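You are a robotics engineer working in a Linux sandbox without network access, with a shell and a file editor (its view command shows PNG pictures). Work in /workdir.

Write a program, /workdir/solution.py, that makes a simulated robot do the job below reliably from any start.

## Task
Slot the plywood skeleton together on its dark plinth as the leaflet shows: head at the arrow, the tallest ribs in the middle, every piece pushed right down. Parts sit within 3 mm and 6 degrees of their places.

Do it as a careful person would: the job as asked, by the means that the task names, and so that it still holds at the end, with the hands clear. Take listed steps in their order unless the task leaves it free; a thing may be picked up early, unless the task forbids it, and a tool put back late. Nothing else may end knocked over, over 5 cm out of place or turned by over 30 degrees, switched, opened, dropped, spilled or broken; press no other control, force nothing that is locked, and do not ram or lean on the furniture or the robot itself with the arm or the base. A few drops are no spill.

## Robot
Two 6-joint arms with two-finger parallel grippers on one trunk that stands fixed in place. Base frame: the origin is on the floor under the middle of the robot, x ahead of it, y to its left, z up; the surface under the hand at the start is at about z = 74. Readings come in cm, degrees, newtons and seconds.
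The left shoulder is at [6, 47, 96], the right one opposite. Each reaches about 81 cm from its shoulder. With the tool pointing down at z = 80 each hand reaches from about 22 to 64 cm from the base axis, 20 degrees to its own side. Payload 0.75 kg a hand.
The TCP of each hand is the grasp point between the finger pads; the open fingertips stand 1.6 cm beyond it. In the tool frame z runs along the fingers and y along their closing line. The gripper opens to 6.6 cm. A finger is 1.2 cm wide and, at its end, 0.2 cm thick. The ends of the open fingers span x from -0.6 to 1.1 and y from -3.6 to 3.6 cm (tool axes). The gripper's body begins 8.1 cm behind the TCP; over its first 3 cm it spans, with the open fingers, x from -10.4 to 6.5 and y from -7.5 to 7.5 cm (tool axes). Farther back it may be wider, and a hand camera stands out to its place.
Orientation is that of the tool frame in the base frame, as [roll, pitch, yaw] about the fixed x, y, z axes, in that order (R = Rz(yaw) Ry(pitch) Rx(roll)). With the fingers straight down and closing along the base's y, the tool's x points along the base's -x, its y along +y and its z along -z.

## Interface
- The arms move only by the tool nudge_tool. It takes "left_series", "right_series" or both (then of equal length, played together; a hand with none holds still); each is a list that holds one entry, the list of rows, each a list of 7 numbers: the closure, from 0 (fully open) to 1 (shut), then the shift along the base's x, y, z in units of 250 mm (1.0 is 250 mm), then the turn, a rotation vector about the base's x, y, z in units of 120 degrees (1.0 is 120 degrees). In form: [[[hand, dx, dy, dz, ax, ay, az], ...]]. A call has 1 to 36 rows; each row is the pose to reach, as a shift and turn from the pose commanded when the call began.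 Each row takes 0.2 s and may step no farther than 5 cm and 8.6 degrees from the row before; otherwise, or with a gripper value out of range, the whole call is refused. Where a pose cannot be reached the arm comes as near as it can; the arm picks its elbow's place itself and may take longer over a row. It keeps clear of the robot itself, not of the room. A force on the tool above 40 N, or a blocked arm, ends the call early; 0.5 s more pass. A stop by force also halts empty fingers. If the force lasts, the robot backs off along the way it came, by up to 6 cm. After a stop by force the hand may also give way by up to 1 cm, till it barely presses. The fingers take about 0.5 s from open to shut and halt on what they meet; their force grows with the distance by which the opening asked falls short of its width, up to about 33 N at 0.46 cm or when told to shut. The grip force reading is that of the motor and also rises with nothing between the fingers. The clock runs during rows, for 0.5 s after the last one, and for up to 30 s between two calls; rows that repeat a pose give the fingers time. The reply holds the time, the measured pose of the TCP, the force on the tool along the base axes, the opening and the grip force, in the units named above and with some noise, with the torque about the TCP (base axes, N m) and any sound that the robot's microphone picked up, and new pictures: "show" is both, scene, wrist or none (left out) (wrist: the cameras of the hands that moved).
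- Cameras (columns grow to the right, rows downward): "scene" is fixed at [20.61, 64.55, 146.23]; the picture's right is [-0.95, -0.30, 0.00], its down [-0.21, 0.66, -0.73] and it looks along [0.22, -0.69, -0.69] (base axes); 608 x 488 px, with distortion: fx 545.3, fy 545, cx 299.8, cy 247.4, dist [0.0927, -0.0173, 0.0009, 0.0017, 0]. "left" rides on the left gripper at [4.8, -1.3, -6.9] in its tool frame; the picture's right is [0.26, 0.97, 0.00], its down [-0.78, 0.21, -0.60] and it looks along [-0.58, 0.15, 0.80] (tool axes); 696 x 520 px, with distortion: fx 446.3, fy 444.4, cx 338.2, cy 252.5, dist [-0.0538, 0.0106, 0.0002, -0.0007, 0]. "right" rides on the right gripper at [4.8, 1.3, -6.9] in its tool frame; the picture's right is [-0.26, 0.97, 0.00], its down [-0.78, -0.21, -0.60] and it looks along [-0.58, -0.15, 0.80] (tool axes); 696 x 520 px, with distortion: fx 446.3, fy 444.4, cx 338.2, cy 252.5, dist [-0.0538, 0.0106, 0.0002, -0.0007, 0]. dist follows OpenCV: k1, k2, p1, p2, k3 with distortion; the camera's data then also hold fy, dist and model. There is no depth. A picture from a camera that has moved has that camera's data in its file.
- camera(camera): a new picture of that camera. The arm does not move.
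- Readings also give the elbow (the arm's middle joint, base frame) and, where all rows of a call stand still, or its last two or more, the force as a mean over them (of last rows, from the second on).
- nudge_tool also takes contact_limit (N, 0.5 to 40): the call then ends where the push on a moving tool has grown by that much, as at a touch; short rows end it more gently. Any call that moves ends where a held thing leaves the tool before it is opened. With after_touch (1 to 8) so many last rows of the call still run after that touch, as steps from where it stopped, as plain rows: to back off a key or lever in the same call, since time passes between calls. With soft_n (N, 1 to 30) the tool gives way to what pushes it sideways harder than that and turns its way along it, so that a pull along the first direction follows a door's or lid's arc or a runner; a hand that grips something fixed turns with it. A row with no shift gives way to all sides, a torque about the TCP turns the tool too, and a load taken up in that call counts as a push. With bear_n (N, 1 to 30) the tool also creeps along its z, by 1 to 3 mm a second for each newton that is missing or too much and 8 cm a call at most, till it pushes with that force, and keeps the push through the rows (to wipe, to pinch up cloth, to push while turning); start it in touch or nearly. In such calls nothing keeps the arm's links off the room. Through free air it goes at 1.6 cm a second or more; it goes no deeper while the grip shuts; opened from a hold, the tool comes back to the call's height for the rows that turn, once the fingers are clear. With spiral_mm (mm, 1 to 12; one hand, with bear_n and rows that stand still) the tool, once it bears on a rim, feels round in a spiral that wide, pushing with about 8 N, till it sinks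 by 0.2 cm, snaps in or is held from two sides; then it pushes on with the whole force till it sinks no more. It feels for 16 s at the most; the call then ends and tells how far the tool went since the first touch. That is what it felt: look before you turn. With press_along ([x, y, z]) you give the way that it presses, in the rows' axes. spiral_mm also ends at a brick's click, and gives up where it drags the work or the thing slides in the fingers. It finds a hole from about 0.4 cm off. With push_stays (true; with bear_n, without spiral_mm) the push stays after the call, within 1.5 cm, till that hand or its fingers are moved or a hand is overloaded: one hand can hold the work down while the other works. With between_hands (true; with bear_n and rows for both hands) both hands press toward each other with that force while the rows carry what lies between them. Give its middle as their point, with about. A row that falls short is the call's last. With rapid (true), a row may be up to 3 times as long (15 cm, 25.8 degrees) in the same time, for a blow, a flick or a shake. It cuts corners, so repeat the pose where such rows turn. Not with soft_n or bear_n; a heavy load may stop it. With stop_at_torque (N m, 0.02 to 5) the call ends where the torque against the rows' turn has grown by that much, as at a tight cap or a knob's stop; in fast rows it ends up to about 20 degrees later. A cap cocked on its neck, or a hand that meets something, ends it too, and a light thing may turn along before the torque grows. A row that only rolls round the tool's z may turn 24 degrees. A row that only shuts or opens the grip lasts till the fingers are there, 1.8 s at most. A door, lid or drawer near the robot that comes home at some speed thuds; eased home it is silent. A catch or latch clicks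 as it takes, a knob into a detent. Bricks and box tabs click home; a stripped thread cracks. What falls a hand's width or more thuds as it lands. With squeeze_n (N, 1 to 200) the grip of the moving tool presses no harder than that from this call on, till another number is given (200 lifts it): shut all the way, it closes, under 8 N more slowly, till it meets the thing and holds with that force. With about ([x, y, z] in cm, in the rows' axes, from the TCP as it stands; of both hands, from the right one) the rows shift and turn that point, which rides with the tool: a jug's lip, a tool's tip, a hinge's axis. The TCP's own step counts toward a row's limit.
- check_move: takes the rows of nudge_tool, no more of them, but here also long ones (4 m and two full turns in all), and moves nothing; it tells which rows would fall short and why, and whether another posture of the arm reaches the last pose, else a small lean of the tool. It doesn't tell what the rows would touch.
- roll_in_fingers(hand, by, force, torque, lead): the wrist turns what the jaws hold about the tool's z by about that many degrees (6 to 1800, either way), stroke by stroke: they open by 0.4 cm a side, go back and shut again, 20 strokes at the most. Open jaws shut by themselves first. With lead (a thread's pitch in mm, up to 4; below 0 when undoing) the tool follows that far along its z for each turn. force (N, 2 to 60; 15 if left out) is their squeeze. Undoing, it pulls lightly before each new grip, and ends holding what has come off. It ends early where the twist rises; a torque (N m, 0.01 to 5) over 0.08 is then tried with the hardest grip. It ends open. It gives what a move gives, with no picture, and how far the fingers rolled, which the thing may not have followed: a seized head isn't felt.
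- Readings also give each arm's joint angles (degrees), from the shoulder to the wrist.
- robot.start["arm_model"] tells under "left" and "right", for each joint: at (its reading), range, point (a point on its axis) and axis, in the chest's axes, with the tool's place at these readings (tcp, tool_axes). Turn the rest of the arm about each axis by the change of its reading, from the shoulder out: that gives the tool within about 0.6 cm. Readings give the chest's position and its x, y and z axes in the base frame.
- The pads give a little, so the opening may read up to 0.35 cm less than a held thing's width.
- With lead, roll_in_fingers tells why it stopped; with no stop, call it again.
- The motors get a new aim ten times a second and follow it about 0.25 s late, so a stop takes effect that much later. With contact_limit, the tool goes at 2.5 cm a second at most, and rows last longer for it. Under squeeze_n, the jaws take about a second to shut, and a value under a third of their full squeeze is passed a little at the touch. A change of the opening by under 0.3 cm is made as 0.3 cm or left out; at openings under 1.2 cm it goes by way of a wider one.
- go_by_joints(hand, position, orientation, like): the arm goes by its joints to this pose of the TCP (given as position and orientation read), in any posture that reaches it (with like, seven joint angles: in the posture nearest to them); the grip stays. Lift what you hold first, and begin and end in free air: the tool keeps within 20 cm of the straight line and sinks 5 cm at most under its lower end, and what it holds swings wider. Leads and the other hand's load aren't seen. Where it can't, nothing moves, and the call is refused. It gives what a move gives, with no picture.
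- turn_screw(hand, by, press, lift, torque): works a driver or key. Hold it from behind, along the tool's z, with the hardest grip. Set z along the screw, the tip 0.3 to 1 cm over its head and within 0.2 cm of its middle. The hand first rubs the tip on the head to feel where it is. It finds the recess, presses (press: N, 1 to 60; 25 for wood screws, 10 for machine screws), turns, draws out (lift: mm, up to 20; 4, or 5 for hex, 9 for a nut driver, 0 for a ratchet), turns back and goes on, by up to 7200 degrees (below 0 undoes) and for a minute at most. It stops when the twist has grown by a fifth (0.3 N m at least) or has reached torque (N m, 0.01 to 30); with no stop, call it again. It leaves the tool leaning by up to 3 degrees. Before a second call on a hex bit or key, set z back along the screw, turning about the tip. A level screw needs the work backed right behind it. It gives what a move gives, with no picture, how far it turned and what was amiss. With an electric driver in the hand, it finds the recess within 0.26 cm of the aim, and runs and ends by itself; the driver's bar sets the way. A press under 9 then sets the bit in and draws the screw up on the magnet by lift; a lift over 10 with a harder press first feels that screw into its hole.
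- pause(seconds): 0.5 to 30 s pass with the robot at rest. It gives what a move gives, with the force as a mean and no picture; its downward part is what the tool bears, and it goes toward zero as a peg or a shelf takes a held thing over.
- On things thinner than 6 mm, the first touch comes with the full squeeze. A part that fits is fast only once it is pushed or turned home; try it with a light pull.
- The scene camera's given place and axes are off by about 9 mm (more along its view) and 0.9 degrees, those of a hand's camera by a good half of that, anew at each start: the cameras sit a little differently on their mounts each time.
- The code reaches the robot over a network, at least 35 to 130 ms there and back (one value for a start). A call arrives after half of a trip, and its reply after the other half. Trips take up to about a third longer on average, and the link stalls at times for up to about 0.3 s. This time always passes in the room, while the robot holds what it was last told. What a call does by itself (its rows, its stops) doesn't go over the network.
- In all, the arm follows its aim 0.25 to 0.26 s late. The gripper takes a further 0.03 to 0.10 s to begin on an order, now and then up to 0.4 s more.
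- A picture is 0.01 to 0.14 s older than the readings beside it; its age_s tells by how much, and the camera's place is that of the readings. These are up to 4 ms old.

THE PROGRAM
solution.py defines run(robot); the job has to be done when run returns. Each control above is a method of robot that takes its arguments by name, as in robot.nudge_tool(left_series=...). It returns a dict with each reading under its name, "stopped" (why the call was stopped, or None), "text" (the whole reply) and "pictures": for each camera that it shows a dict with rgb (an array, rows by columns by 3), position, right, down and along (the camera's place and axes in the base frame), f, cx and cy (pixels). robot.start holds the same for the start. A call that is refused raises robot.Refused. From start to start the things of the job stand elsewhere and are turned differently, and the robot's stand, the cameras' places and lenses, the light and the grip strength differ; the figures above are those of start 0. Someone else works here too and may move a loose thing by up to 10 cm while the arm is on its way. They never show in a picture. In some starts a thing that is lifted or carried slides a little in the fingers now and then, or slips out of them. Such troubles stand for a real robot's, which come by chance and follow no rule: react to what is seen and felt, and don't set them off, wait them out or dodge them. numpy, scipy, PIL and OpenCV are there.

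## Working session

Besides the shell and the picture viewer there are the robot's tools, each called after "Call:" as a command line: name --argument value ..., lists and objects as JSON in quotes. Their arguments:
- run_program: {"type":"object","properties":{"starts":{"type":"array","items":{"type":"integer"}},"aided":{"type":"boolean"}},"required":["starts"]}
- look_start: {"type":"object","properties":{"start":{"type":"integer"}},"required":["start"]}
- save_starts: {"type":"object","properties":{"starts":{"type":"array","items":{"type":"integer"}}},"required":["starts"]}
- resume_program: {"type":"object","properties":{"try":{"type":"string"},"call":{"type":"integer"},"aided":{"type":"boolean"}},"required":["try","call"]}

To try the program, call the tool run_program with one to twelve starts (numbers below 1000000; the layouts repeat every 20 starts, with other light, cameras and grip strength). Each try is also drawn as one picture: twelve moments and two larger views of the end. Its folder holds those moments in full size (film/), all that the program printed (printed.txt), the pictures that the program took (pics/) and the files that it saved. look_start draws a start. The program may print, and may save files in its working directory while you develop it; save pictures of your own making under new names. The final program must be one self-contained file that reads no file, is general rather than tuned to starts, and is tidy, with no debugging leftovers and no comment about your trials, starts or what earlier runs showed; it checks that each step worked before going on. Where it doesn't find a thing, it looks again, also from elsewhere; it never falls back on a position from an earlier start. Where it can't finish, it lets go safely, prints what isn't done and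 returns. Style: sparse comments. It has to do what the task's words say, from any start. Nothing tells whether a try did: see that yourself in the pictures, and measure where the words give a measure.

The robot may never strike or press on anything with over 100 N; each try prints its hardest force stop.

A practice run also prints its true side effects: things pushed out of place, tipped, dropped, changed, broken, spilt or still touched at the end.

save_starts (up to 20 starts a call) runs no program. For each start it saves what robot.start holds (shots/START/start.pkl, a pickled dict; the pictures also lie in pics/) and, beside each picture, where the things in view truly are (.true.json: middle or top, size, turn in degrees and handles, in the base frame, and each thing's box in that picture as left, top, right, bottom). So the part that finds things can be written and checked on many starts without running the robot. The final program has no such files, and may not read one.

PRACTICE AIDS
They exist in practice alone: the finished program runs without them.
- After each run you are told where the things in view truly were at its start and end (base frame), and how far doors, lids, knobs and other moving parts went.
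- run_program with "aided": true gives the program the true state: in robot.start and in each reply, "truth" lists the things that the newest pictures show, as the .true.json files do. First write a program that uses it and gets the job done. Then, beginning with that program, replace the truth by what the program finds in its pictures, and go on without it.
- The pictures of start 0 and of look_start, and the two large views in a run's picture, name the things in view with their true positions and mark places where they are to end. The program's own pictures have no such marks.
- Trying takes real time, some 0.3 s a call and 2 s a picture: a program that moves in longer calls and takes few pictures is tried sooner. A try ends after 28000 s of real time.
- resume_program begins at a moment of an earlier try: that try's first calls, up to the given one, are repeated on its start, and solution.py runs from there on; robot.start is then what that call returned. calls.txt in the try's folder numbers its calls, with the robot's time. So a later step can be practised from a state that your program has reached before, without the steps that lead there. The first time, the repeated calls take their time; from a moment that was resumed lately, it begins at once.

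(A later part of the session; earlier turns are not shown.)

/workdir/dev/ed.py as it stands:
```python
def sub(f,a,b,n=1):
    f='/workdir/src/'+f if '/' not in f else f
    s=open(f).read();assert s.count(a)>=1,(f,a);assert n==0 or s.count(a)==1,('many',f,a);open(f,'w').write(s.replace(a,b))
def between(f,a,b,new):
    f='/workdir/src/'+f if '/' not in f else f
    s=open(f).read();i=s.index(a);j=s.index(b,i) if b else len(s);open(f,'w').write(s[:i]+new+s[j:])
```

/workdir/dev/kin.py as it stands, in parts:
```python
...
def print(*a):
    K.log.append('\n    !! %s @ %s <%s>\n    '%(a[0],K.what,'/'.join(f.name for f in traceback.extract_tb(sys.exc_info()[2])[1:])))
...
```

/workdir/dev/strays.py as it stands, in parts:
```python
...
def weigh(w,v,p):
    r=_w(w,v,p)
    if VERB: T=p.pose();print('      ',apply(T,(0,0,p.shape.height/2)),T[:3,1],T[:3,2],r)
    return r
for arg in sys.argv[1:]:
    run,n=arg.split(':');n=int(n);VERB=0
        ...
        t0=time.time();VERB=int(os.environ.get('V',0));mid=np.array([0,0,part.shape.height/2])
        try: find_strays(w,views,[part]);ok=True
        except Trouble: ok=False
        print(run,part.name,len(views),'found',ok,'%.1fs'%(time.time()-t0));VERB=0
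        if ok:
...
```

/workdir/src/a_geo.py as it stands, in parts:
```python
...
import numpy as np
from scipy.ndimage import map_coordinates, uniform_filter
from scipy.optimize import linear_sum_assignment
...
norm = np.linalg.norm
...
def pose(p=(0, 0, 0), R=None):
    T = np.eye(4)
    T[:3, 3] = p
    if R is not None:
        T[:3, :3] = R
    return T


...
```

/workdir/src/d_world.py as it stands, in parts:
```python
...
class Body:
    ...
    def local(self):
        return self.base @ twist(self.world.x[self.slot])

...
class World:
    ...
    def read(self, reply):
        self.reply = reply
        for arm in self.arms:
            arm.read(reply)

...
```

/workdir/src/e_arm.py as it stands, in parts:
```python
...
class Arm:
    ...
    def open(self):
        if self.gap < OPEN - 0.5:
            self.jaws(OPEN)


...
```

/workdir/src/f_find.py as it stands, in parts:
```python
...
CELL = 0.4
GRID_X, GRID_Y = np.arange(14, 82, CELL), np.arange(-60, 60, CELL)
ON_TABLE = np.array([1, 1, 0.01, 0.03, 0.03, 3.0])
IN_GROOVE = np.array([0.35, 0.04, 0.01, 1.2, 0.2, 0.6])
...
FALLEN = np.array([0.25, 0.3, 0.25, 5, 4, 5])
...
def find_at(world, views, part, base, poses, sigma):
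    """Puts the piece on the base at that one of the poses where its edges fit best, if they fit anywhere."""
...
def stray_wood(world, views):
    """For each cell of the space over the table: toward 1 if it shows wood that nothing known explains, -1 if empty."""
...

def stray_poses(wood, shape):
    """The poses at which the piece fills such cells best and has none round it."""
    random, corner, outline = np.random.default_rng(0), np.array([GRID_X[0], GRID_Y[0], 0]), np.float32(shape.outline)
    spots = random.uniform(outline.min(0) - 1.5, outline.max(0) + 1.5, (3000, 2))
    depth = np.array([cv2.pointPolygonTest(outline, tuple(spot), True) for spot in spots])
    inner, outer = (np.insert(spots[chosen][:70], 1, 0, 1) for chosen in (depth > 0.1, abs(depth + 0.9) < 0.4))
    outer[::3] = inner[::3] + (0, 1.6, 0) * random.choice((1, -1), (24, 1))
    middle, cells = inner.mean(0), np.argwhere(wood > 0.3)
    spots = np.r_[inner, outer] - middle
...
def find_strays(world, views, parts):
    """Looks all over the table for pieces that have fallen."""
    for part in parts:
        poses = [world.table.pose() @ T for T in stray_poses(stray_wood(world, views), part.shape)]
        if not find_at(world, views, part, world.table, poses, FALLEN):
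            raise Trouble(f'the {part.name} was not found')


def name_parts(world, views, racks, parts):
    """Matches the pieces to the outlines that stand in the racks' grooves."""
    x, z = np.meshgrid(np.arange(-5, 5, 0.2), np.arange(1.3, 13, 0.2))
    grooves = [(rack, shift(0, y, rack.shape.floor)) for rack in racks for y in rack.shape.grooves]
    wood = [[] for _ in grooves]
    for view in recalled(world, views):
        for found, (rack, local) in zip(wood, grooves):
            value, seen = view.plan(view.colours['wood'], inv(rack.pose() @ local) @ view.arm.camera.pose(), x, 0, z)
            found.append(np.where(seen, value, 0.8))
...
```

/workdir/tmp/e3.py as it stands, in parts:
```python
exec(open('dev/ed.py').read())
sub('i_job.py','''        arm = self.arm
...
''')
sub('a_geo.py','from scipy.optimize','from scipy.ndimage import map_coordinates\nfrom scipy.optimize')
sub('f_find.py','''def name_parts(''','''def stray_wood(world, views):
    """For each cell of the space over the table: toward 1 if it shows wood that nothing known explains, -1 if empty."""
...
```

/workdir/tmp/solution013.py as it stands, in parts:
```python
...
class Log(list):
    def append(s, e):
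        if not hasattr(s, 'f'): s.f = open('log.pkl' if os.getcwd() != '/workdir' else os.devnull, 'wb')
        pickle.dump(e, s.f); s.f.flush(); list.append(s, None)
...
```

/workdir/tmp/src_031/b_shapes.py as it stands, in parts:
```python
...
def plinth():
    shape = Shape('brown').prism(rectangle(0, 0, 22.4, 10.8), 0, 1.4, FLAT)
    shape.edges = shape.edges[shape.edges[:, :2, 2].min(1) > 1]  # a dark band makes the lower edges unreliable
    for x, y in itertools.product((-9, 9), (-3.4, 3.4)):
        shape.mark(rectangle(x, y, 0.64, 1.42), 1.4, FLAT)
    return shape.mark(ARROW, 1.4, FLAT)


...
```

View /workdir/tmp/b.png

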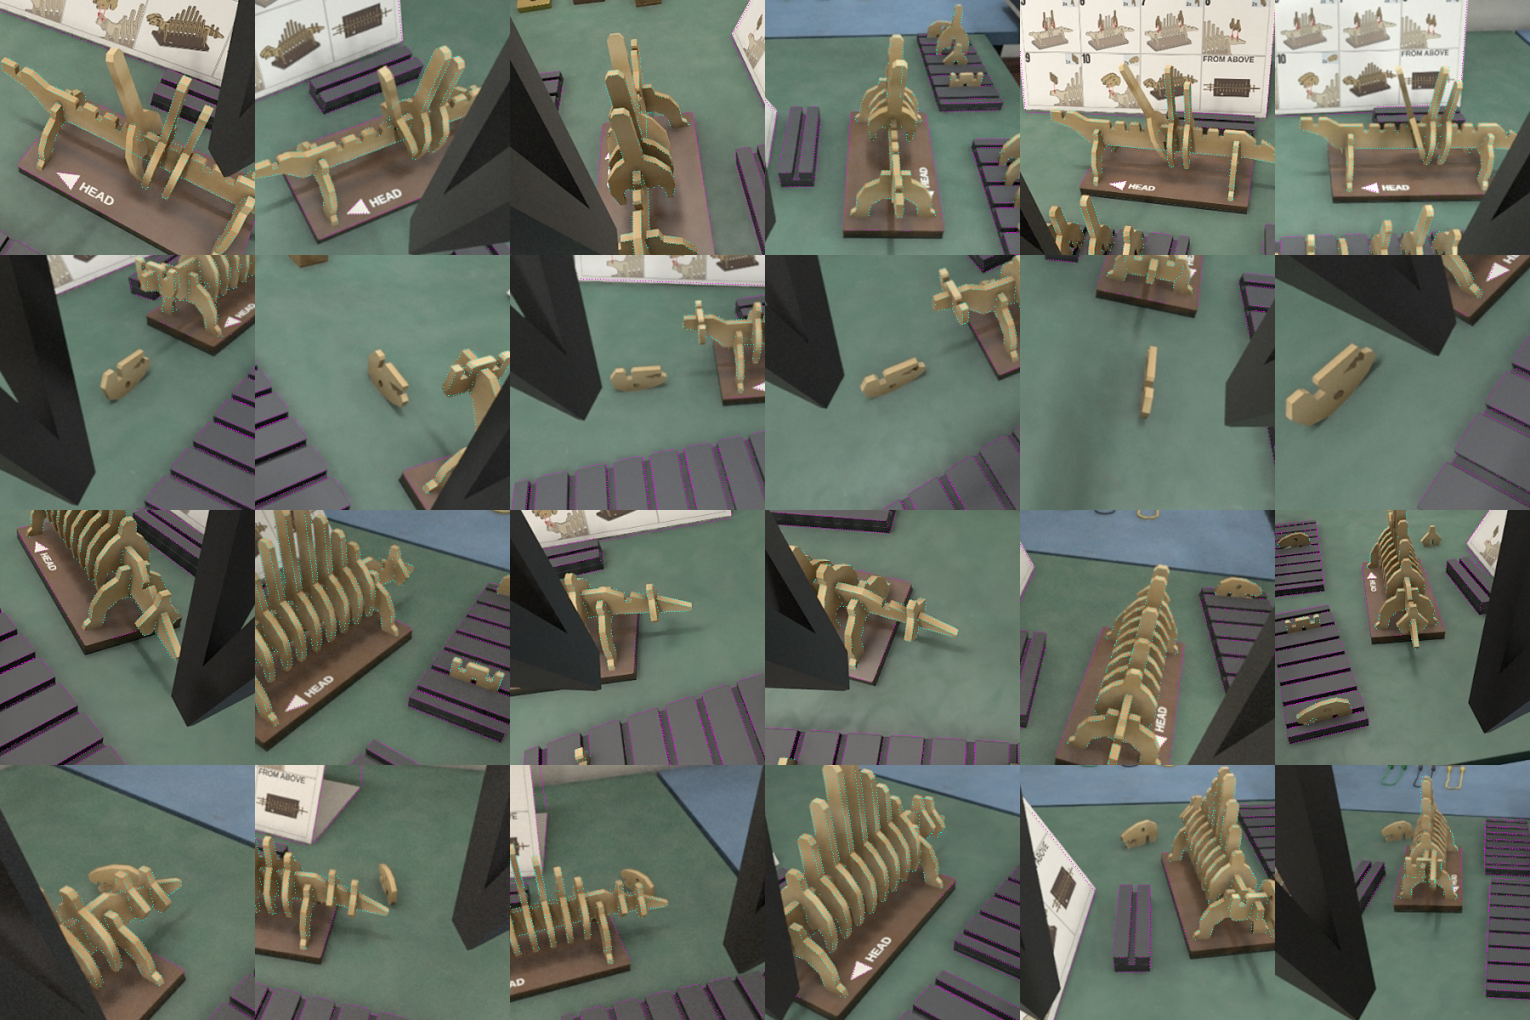

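```bash
cd /workdir && cat > tmp/e1.py <<'EOF'
exec(open('dev/ed.py').read())
between('f_find.py','def stray_poses(','def name_parts(','''def stray_poses(wood, cells, shape):
    """The poses near these cells at which the piece fills wooden ones best and has none round it."""
    random, outline = np.random.default_rng(0), np.float32(shape.outline)
    spots = random.uniform(outline.min(0) - 1.5, outline.max(0) + 1.5, (3000, 2))
    depth = np.array([cv2.pointPolygonTest(outline, tuple(spot), True) for spot in spots])
    inner, outer = (np.insert(spots[chosen][:70], 1, 0, 1) for chosen in (depth > 0.1, abs(depth + 0.7) < 0.3))
    outer[::3] = inner[::3] + (0, 1.6, 0) * random.choice((1, -1), (24, 1))
    middle = inner.mean(0)
    spots = np.r_[inner, outer] - middle

    def score(R, t):
        P = spots @ np.swapaxes(R, -1, -2) + t[..., None, :]
        values = map_coordinates(wood, np.moveaxis(P - CORNER, -1, 0) / CELL, order=1, cval=-1)
        return values[..., :70].mean(-1) - np.maximum(values[..., 70:], -0.5).mean(-1)

    def best(R, t, count, alike):
        chosen, order = [], np.argsort(-score(R, t))
        while len(order) and len(chosen) < count:
            chosen.append(i := order[0])
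            order = order[(norm(t[order] - t[i], axis=1) > 2) | (norm(R[order] - R[i], axis=(1, 2)) > alike)]
        return R[chosen], t[chosen]

    angles = random.uniform(-180, 180, (30000, 3))
    angles[:10000, 1] = 90 * np.sign(angles[:10000, 1])
    R = Rotation.from_euler('yxz', angles, True).as_matrix()
    R, t = best(R, random.choice(cells, len(R)) - np.einsum('nij,nj->ni', R, random.choice(spots[:70], len(R))), 60, 0.9)
    for width in np.geomspace(0.5, 0.04, 16):
        steps = random.standard_normal((2, len(R), 80, 3)) * width * (np.arange(80) > 0)[:, None]
        turns = Rotation.from_rotvec(steps[0].reshape(-1, 3) / spots.std() / 3).as_matrix().reshape(-1, 80, 3, 3)
        R, t = turns @ R[:, None], t[:, None] + steps[1]
        chosen = range(len(R)), score(R, t).argmax(1)
        R, t = R[chosen], t[chosen]
    return [pose(p, M) @ pose(-middle) for M, p in zip(*best(R, t, 8, 0.4))]


def find_stray(world, views, part, near):
    """Tries a fallen piece in each clump of unexplained wood, in the order of their distance from a point."""
    wood = stray_wood(world, views)
    labels = label(wood > 0.45)[0]
    clumps = [np.argwhere(labels == k) * CELL + CORNER for k in np.flatnonzero(np.bincount(labels.ravel()) > 20)[1:]]
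    for cells in sorted(clumps, key=lambda cells: norm(cells.mean(0) - near))[:8]:
        poses = [world.table.pose() @ T for T in stray_poses(wood, cells, part.shape)]
        if find_at(world, views, part, world.table, poses, FALLEN):
            return True
    return False


''')
sub('f_find.py',"ON_TABLE = ","CORNER = np.array([GRID_X[0], GRID_Y[0], 0])\nON_TABLE = ")
sub('a_geo.py',"import map_coordinates, uniform_filter","import label, map_coordinates")
sub('dev/strays.py',"""        try: find_strays(w,views,[part]);ok=True
        except Trouble: ok=False
""","        ok=find_stray(w,views,part,job.plinth.local()[:3,3])\n")
sub('dev/strays.py',"for arg in","""_sp=stray_poses
def stray_poses(wood,cells,shape):
    if VERB: print('   clump',len(cells),cells.mean(0),np.ptp(cells,axis=0))
    return _sp(wood,cells,shape)
for arg in""")
sub('dev/strays.py',"if VERB: T=","if VERB and r[0]>.75*r[1]: T=")
EOF
python tmp/e1.py; V=1 python dev/strays.py 032_start83:102 030_start71:257 030_start70:230 025_start61:678 023_start20:633 024_start28:630 031_start79:660
```

```text
   clump 672 [51.86  7.46  0.55] [ 5.6 28.   2. ]
       [52.72  9.77 74.31] [-0.01  0.    1.  ] [-0.97  0.23 -0.01] [836.  88.]
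       [52.75  9.77 74.3 ] [-0.02  0.    1.  ] [-0.97  0.23 -0.02] [860.  82.]
032_start83 backbone 18 found True 14.8s
  => [52.75  9.77 74.3 ] [-0.02  0.    1.  ] [-0.97  0.23 -0.02] vote [872.  84.]
   clump 21 [49.49 -8.48  4.97] [0.4 2.4 2. ]
       [48.14 -8.68 79.67] [0.92 0.12 0.38] [ 0.05 -0.98  0.18] [ 84. 104.]
   clump 704 [ 40.4  -15.02   1.43] [6.4 8.8 3.6]
       [ 40.13 -14.39  75.6 ] [-0.3   0.04 -0.95] [-0.43  0.88  0.18] [534.  18.]
       [ 40.12 -14.39  75.6 ] [-0.3   0.04 -0.95] [-0.43  0.88  0.18] [533.  20.]
       [ 40.1 -14.4  75.6] [ 0.3  -0.04  0.95] [-0.43  0.88  0.18] [518.  18.]
       [ 40.09 -14.4   75.61] [ 0.31 -0.04  0.95] [-0.43  0.88  0.18] [517.  19.]
       [ 40.07 -14.43  75.66] [ 0.31 -0.04  0.95] [-0.43  0.88  0.18] [529.  23.]
       [ 40.07 -14.41  75.64] [ 0.31 -0.04  0.95] [-0.43  0.88  0.18] [511.  19.]
030_start71 short rib 17 found True 20.2s
  => [ 40.12 -14.39  75.6 ] [-0.3   0.04 -0.95] [-0.43  0.88  0.18] vote [493.  24.]
   clump 42 [46.5  -6.18  6.9 ] [1.2 1.6 3.2]
       [48.92 -4.67 84.75] [ 0.09  0.91 -0.4 ] [0.02 0.4  0.92] [490.  17.]
       [48.91 -4.67 84.73] [ 0.09  0.91 -0.4 ] [0.02 0.4  0.92] [458.  15.]
       [48.93 -4.7  84.73] [-0.09 -0.91  0.4 ] [0.02 0.4  0.92] [478.  22.]
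       [48.92 -4.7  84.72] [-0.09 -0.91  0.4 ] [0.02 0.4  0.92] [457.  19.]
       [48.59 -4.94 84.05] [ 0.13  0.9  -0.41] [-0.54 -0.28 -0.79] [270. 338.]
       [48.75 -4.82 83.88] [ 0.74 -0.68 -0.03] [0.24 0.21 0.95] [211. 248.]
030_start70 tallest rib 17 found True 14.2s
  => [48.91 -4.67 84.73] [ 0.09  0.91 -0.4 ] [0.02 0.4  0.92] vote [457.  16.]
   clump 319 [ 52.14 -25.3    1.74] [5.2 3.2 3.6]
       [ 51.23 -25.68  75.97] [ 0.43 -0.9   0.01] [-0.01  0.01  1.  ] [118.  10.]
       [ 51.2  -25.67  76.  ] [ 0.43 -0.9   0.01] [-0.01  0.01  1.  ] [122.   8.]
       [ 53.12 -24.68  76.06] [-0.59  0.79 -0.18] [0.04 0.25 0.97] [68. 64.]
       [ 53.13 -24.66  76.08] [-0.59  0.78 -0.18] [0.04 0.25 0.97] [62. 65.]
       [ 51.13 -25.74  76.1 ] [-0.44  0.9   0.02] [-0.23 -0.09 -0.97] [70. 66.]
       [ 51.14 -25.73  76.08] [-0.44  0.9   0.03] [-0.23 -0.09 -0.97] [77. 64.]
       [ 53.32 -24.87  75.56] [ 0.35 -0.93  0.07] [-0.2  -0.15 -0.97] [69. 71.]
       [ 53.43 -24.9   75.52] [ 0.36 -0.93  0.07] [-0.2  -0.15 -0.97] [79. 68.]
       [ 53.04 -24.81  76.4 ] [ 0.42 -0.91  0.03] [ 0.24  0.08 -0.97] [74. 78.]
       [ 53.07 -24.8   76.42] [ 0.42 -0.91  0.03] [ 0.24  0.08 -0.97] [75. 71.]
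       [ 53.38 -25.03  76.05] [ 0.38 -0.88  0.28] [ 0.16 -0.24 -0.96] [77. 87.]
       [ 53.34 -25.09  76.01] [ 0.37 -0.88  0.29] [ 0.14 -0.25 -0.96] [74. 95.]
       [ 51.31 -26.12  75.49] [-0.36  0.89 -0.28] [ 0.25 -0.2  -0.95] [71. 86.]
025_start61 skull half 17 found True 13.1s
  => [ 51.2  -25.67  76.  ] [ 0.43 -0.9   0.01] [-0.01  0.01  1.  ] vote [121.  10.]
   clump 312 [48.25 14.85  1.67] [2. 6. 4.]
       [48.19 15.9  75.74] [ 1.   -0.06  0.  ] [ 0.01  0.06 -1.  ] [427.  22.]
       [48.19 15.9  75.74] [ 1.   -0.06  0.  ] [ 0.01  0.06 -1.  ] [420.  23.]
       [47.86 13.61 75.55] [-0.99  0.06  0.09] [-0.09  0.05 -0.99] [235. 243.]
       [47.86 13.6  75.54] [-0.99  0.06  0.09] [-0.09  0.05 -0.99] [222. 251.]
       [48.21 15.89 75.75] [ 1.   -0.05  0.  ] [ 0.01  0.05 -1.  ] [395.  25.]
       [48.21 15.91 75.75] [ 1.   -0.05  0.  ] [ 0.01  0.06 -1.  ] [393.  25.]
       [48.15 15.86 75.69] [-1.    0.06  0.08] [0.09 0.27 0.96] [201. 203.]
       [48.14 15.87 75.69] [-0.99  0.06  0.08] [0.1  0.28 0.96] [177. 232.]
       [47.9  13.47 75.69] [ 0.99 -0.06 -0.09] [ 0.08 -0.19  0.98] [195. 222.]
       [47.88 13.47 75.69] [ 0.99 -0.06 -0.09] [ 0.08 -0.18  0.98] [210. 216.]
       [48.07 15.75 76.03] [-0.99  0.06  0.09] [ 0.08 -0.09  0.99] [204. 190.]
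       [48.07 15.76 76.05] [-0.99  0.06  0.09] [ 0.08 -0.08  0.99] [198. 202.]
023_start20 skull half 18 found True 15.7s
  => [48.19 15.9  75.74] [ 1.   -0.06  0.  ] [ 0.01  0.06 -1.  ] vote [422.  21.]
   clump 110 [55.21 23.34  1.75] [3.2 1.2 4. ]
       [55.14 23.36 76.11] [ 0.04  1.   -0.  ] [0. 0. 1.] [113.   4.]
       [55.14 23.37 76.12] [ 0.04  1.   -0.  ] [0.01 0.   1.  ] [107.   5.]
       [55.14 23.36 76.12] [-0.03 -1.    0.  ] [0.01 0.   1.  ] [123.   6.]
       [55.13 23.37 76.12] [-0.03 -1.    0.  ] [0.01 0.   1.  ] [122.   8.]
       [55.48 23.51 75.73] [ 0.04 -1.    0.08] [ 0.85 -0.   -0.52] [65. 61.]
       [55.46 23.45 75.74] [ 0.04 -1.    0.08] [ 0.85 -0.   -0.52] [61. 70.]
       [55.04 23.35 76.  ] [0.04 1.   0.01] [-0.87  0.04 -0.49] [75. 69.]
       [55.08 23.37 75.89] [ 0.03  1.   -0.  ] [-0.89  0.03 -0.45] [95. 48.]
       [55.43 23.31 75.71] [-0.1  -0.99 -0.05] [ 0.89 -0.07 -0.45] [71. 59.]
       [55.44 23.28 75.64] [-0.11 -0.99 -0.05] [ 0.89 -0.07 -0.45] [65. 61.]
       [55.46 23.31 75.65] [0.11 0.99 0.04] [ 0.89 -0.08 -0.44] [63. 66.]
       [55.44 23.32 75.68] [0.11 0.99 0.04] [ 0.89 -0.08 -0.45] [68. 58.]
       [54.97 23.38 75.75] [-0.02 -1.   -0.01] [-0.93  0.02 -0.36] [103.  56.]
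       [54.97 23.38 75.79] [-0.02 -1.   -0.01] [-0.93  0.02 -0.37] [104.  55.]
       [55.33 23.86 75.91] [-0.25  0.95  0.2 ] [ 0.9   0.3  -0.33] [67. 70.]
       [55.33 23.87 75.9 ] [-0.24  0.95  0.2 ] [ 0.9   0.3  -0.33] [74. 69.]
024_start28 tail bone 17 found True 12.6s
  => [55.13 23.37 76.12] [-0.03 -1.    0.  ] [0.01 0.   1.  ] vote [122.   7.]
   clump 38 [41.27  5.89  6.6 ] [1.2 2.  2.8]
       [41.07  8.98 82.14] [ 0.95  0.31 -0.04] [ 0.3  -0.95 -0.12] [134. 163.]
       [41.09  8.98 82.29] [-0.94 -0.33 -0.02] [ 0.33 -0.94 -0.12] [129. 166.]
       [41.05  8.97 82.23] [-0.94 -0.33 -0.02] [ 0.33 -0.94 -0.12] [147. 155.]
       [41.11  7.93 82.97] [ 0.98  0.2  -0.04] [-0.18  0.92  0.36] [138. 153.]
       [41.03  8.51 83.45] [-0.99 -0.15  0.06] [ 0.08 -0.75 -0.66] [145. 168.]
       [41.04  8.51 83.47] [-0.99 -0.15  0.06] [ 0.08 -0.75 -0.65] [164. 160.]
   clump 361 [41.11  8.19  9.03] [2.4 4.4 6. ]
       [41.23  8.84 82.4 ] [-0.96 -0.28 -0.04] [-0.28  0.91  0.3 ] [139. 169.]
       [41.25  8.84 82.39] [-0.96 -0.28 -0.04] [-0.28  0.91  0.3 ] [158. 145.]
   clump 968 [45.95 43.42  2.32] [ 5.2 15.2  6. ]
       [45.45 48.65 77.41] [ 0.95 -0.03 -0.3 ] [-0.29 -0.34 -0.89] [39. 47.]
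       [45.45 48.64 77.35] [ 0.96 -0.02 -0.29] [-0.28 -0.34 -0.9 ] [41. 43.]
       [45.24 48.8  75.94] [ 0.98  0.03 -0.21] [-0.21  0.34 -0.92] [49. 65.]
   clump 158 [ 33.58 -56.32  11.6 ] [4.4 8.  5.2]
       [ 34.64 -58.06  84.91] [-0.86 -0.1  -0.51] [ 0.31  0.69 -0.65] [38. 23.]
       [ 34.64 -58.06  84.91] [-0.86 -0.1  -0.51] [ 0.31  0.69 -0.65] [19. 22.]
       [ 34.95 -57.51  84.41] [-0.85 -0.1  -0.52] [ 0.42  0.47 -0.78] [43. 27.]
       [ 35.02 -57.48  84.35] [-0.85 -0.1  -0.51] [ 0.41  0.47 -0.78] [42. 29.]
       [ 34.06 -57.67  85.1 ] [0.81 0.1  0.58] [-0.55 -0.23  0.8 ] [32. 20.]
       [ 34.24 -57.61  84.91] [0.81 0.1  0.58] [-0.54 -0.25  0.8 ] [48. 22.]
       [ 33.9  -57.11  85.15] [-0.81 -0.08 -0.59] [-0.46 -0.54  0.7 ] [45. 22.]
       [ 34.03 -57.1   85.05] [-0.81 -0.08 -0.58] [-0.43 -0.58  0.69] [37. 20.]
       [ 34.47 -58.13  84.67] [ 0.7  -0.04  0.71] [-0.66 -0.41  0.63] [38. 26.]
       [ 34.47 -58.13  84.67] [ 0.7  -0.04  0.71] [-0.66 -0.41  0.63] [26. 23.]
       [ 34.1  -57.32  85.16] [-0.81 -0.11 -0.58] [-0.58 -0.08  0.81] [37. 20.]
       [ 34.07 -57.29  85.11] [-0.81 -0.11 -0.58] [-0.57 -0.08  0.82] [40. 28.]
       [ 34.34 -57.4   84.73] [-0.8  -0.07 -0.6 ] [ 0.59  0.11 -0.8 ] [41. 30.]
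       [ 34.38 -57.5   84.71] [-0.8  -0.07 -0.59] [ 0.59  0.11 -0.8 ] [42. 24.]
       [ 34.48 -57.95  84.75] [0.8  0.03 0.6 ] [ 0.53  0.43 -0.73] [21. 19.]
       [ 34.5  -57.92  84.68] [0.77 0.01 0.63] [ 0.56  0.47 -0.69] [31. 34.]
   clump 2438 [27.66 45.02  1.49] [ 6.  10.8  4.8]
       [27.6  50.24 75.16] [ 0.04 -0.87 -0.5 ] [ 0.11  0.5  -0.86] [51. 60.]
   clump 60 [19.05 39.21 17.5 ] [2.4 3.6 0.4]
   clump 1633 [39.95 51.33 11.57] [ 4.8 17.6  7.2]
   clump 625 [45.34 51.72 10.84] [ 3.6 17.6  7.2]
       [45.95 56.72 83.51] [-0.73 -0.05 -0.68] [-0.67  0.19  0.71] [7. 7.]
       [45.95 56.72 83.51] [-0.73 -0.05 -0.68] [-0.67  0.19  0.71] [7. 7.]
       [46.49 57.35 82.49] [ 0.98 -0.17 -0.11] [-0.17 -0.33 -0.93] [10.  7.]
       [46.49 57.35 82.49] [ 0.98 -0.17 -0.11] [-0.17 -0.33 -0.93] [10.  7.]
       [44.43 44.32 86.61] [0.75 0.09 0.65] [-0.63  0.38  0.68] [13. 13.]
       [44.43 44.32 86.61] [0.75 0.09 0.65] [-0.63  0.38  0.68] [13. 13.]
       [46.05 56.65 83.43] [-0.71  0.01 -0.7 ] [ 0.7  -0.06 -0.71] [2. 1.]
       [46.05 56.65 83.43] [-0.71  0.01 -0.7 ] [ 0.7  -0.06 -0.71] [2. 1.]
031_start79 neck crosspiece 17 found False 55.6s
   clump 38 [41.27  5.89  6.6 ] [1.2 2.  2.8]
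       [41.18  7.94 83.69] [ 0.99  0.15 -0.05] [-0.1   0.85  0.52] [312.  30.]
       [41.18  7.94 83.69] [ 0.99  0.15 -0.05] [-0.1   0.85  0.52] [306.  29.]
       [41.29  7.89 83.75] [-0.99 -0.15  0.07] [ 0.11 -0.9  -0.42] [174. 195.]
       [41.29  7.89 83.75] [-0.99 -0.15  0.07] [ 0.11 -0.9  -0.42] [164. 203.]
       [41.04  8.5  81.61] [ 0.99  0.13 -0.01] [ 0.11 -0.91 -0.4 ] [155. 194.]
       [41.05  8.49 81.54] [ 0.99  0.13 -0.01] [ 0.11 -0.91 -0.4 ] [160. 193.]
031_start79 skull half 17 found True 15.5s
  => [41.18  7.94 83.69] [ 0.99  0.15 -0.05] [-0.1   0.85  0.52] vote [310.  28.]
```

```bash
cd /workdir; wc -l src/*.py
```

```text
   96 src/a_geo.py
  192 src/b_shapes.py
  169 src/c_view.py
  197 src/d_world.py
  229 src/e_arm.py
  330 src/f_find.py
  224 src/g_room.py
  173 src/h_plan.py
  229 src/i_job.py
  175 src/j_job.py
 2014 total
```

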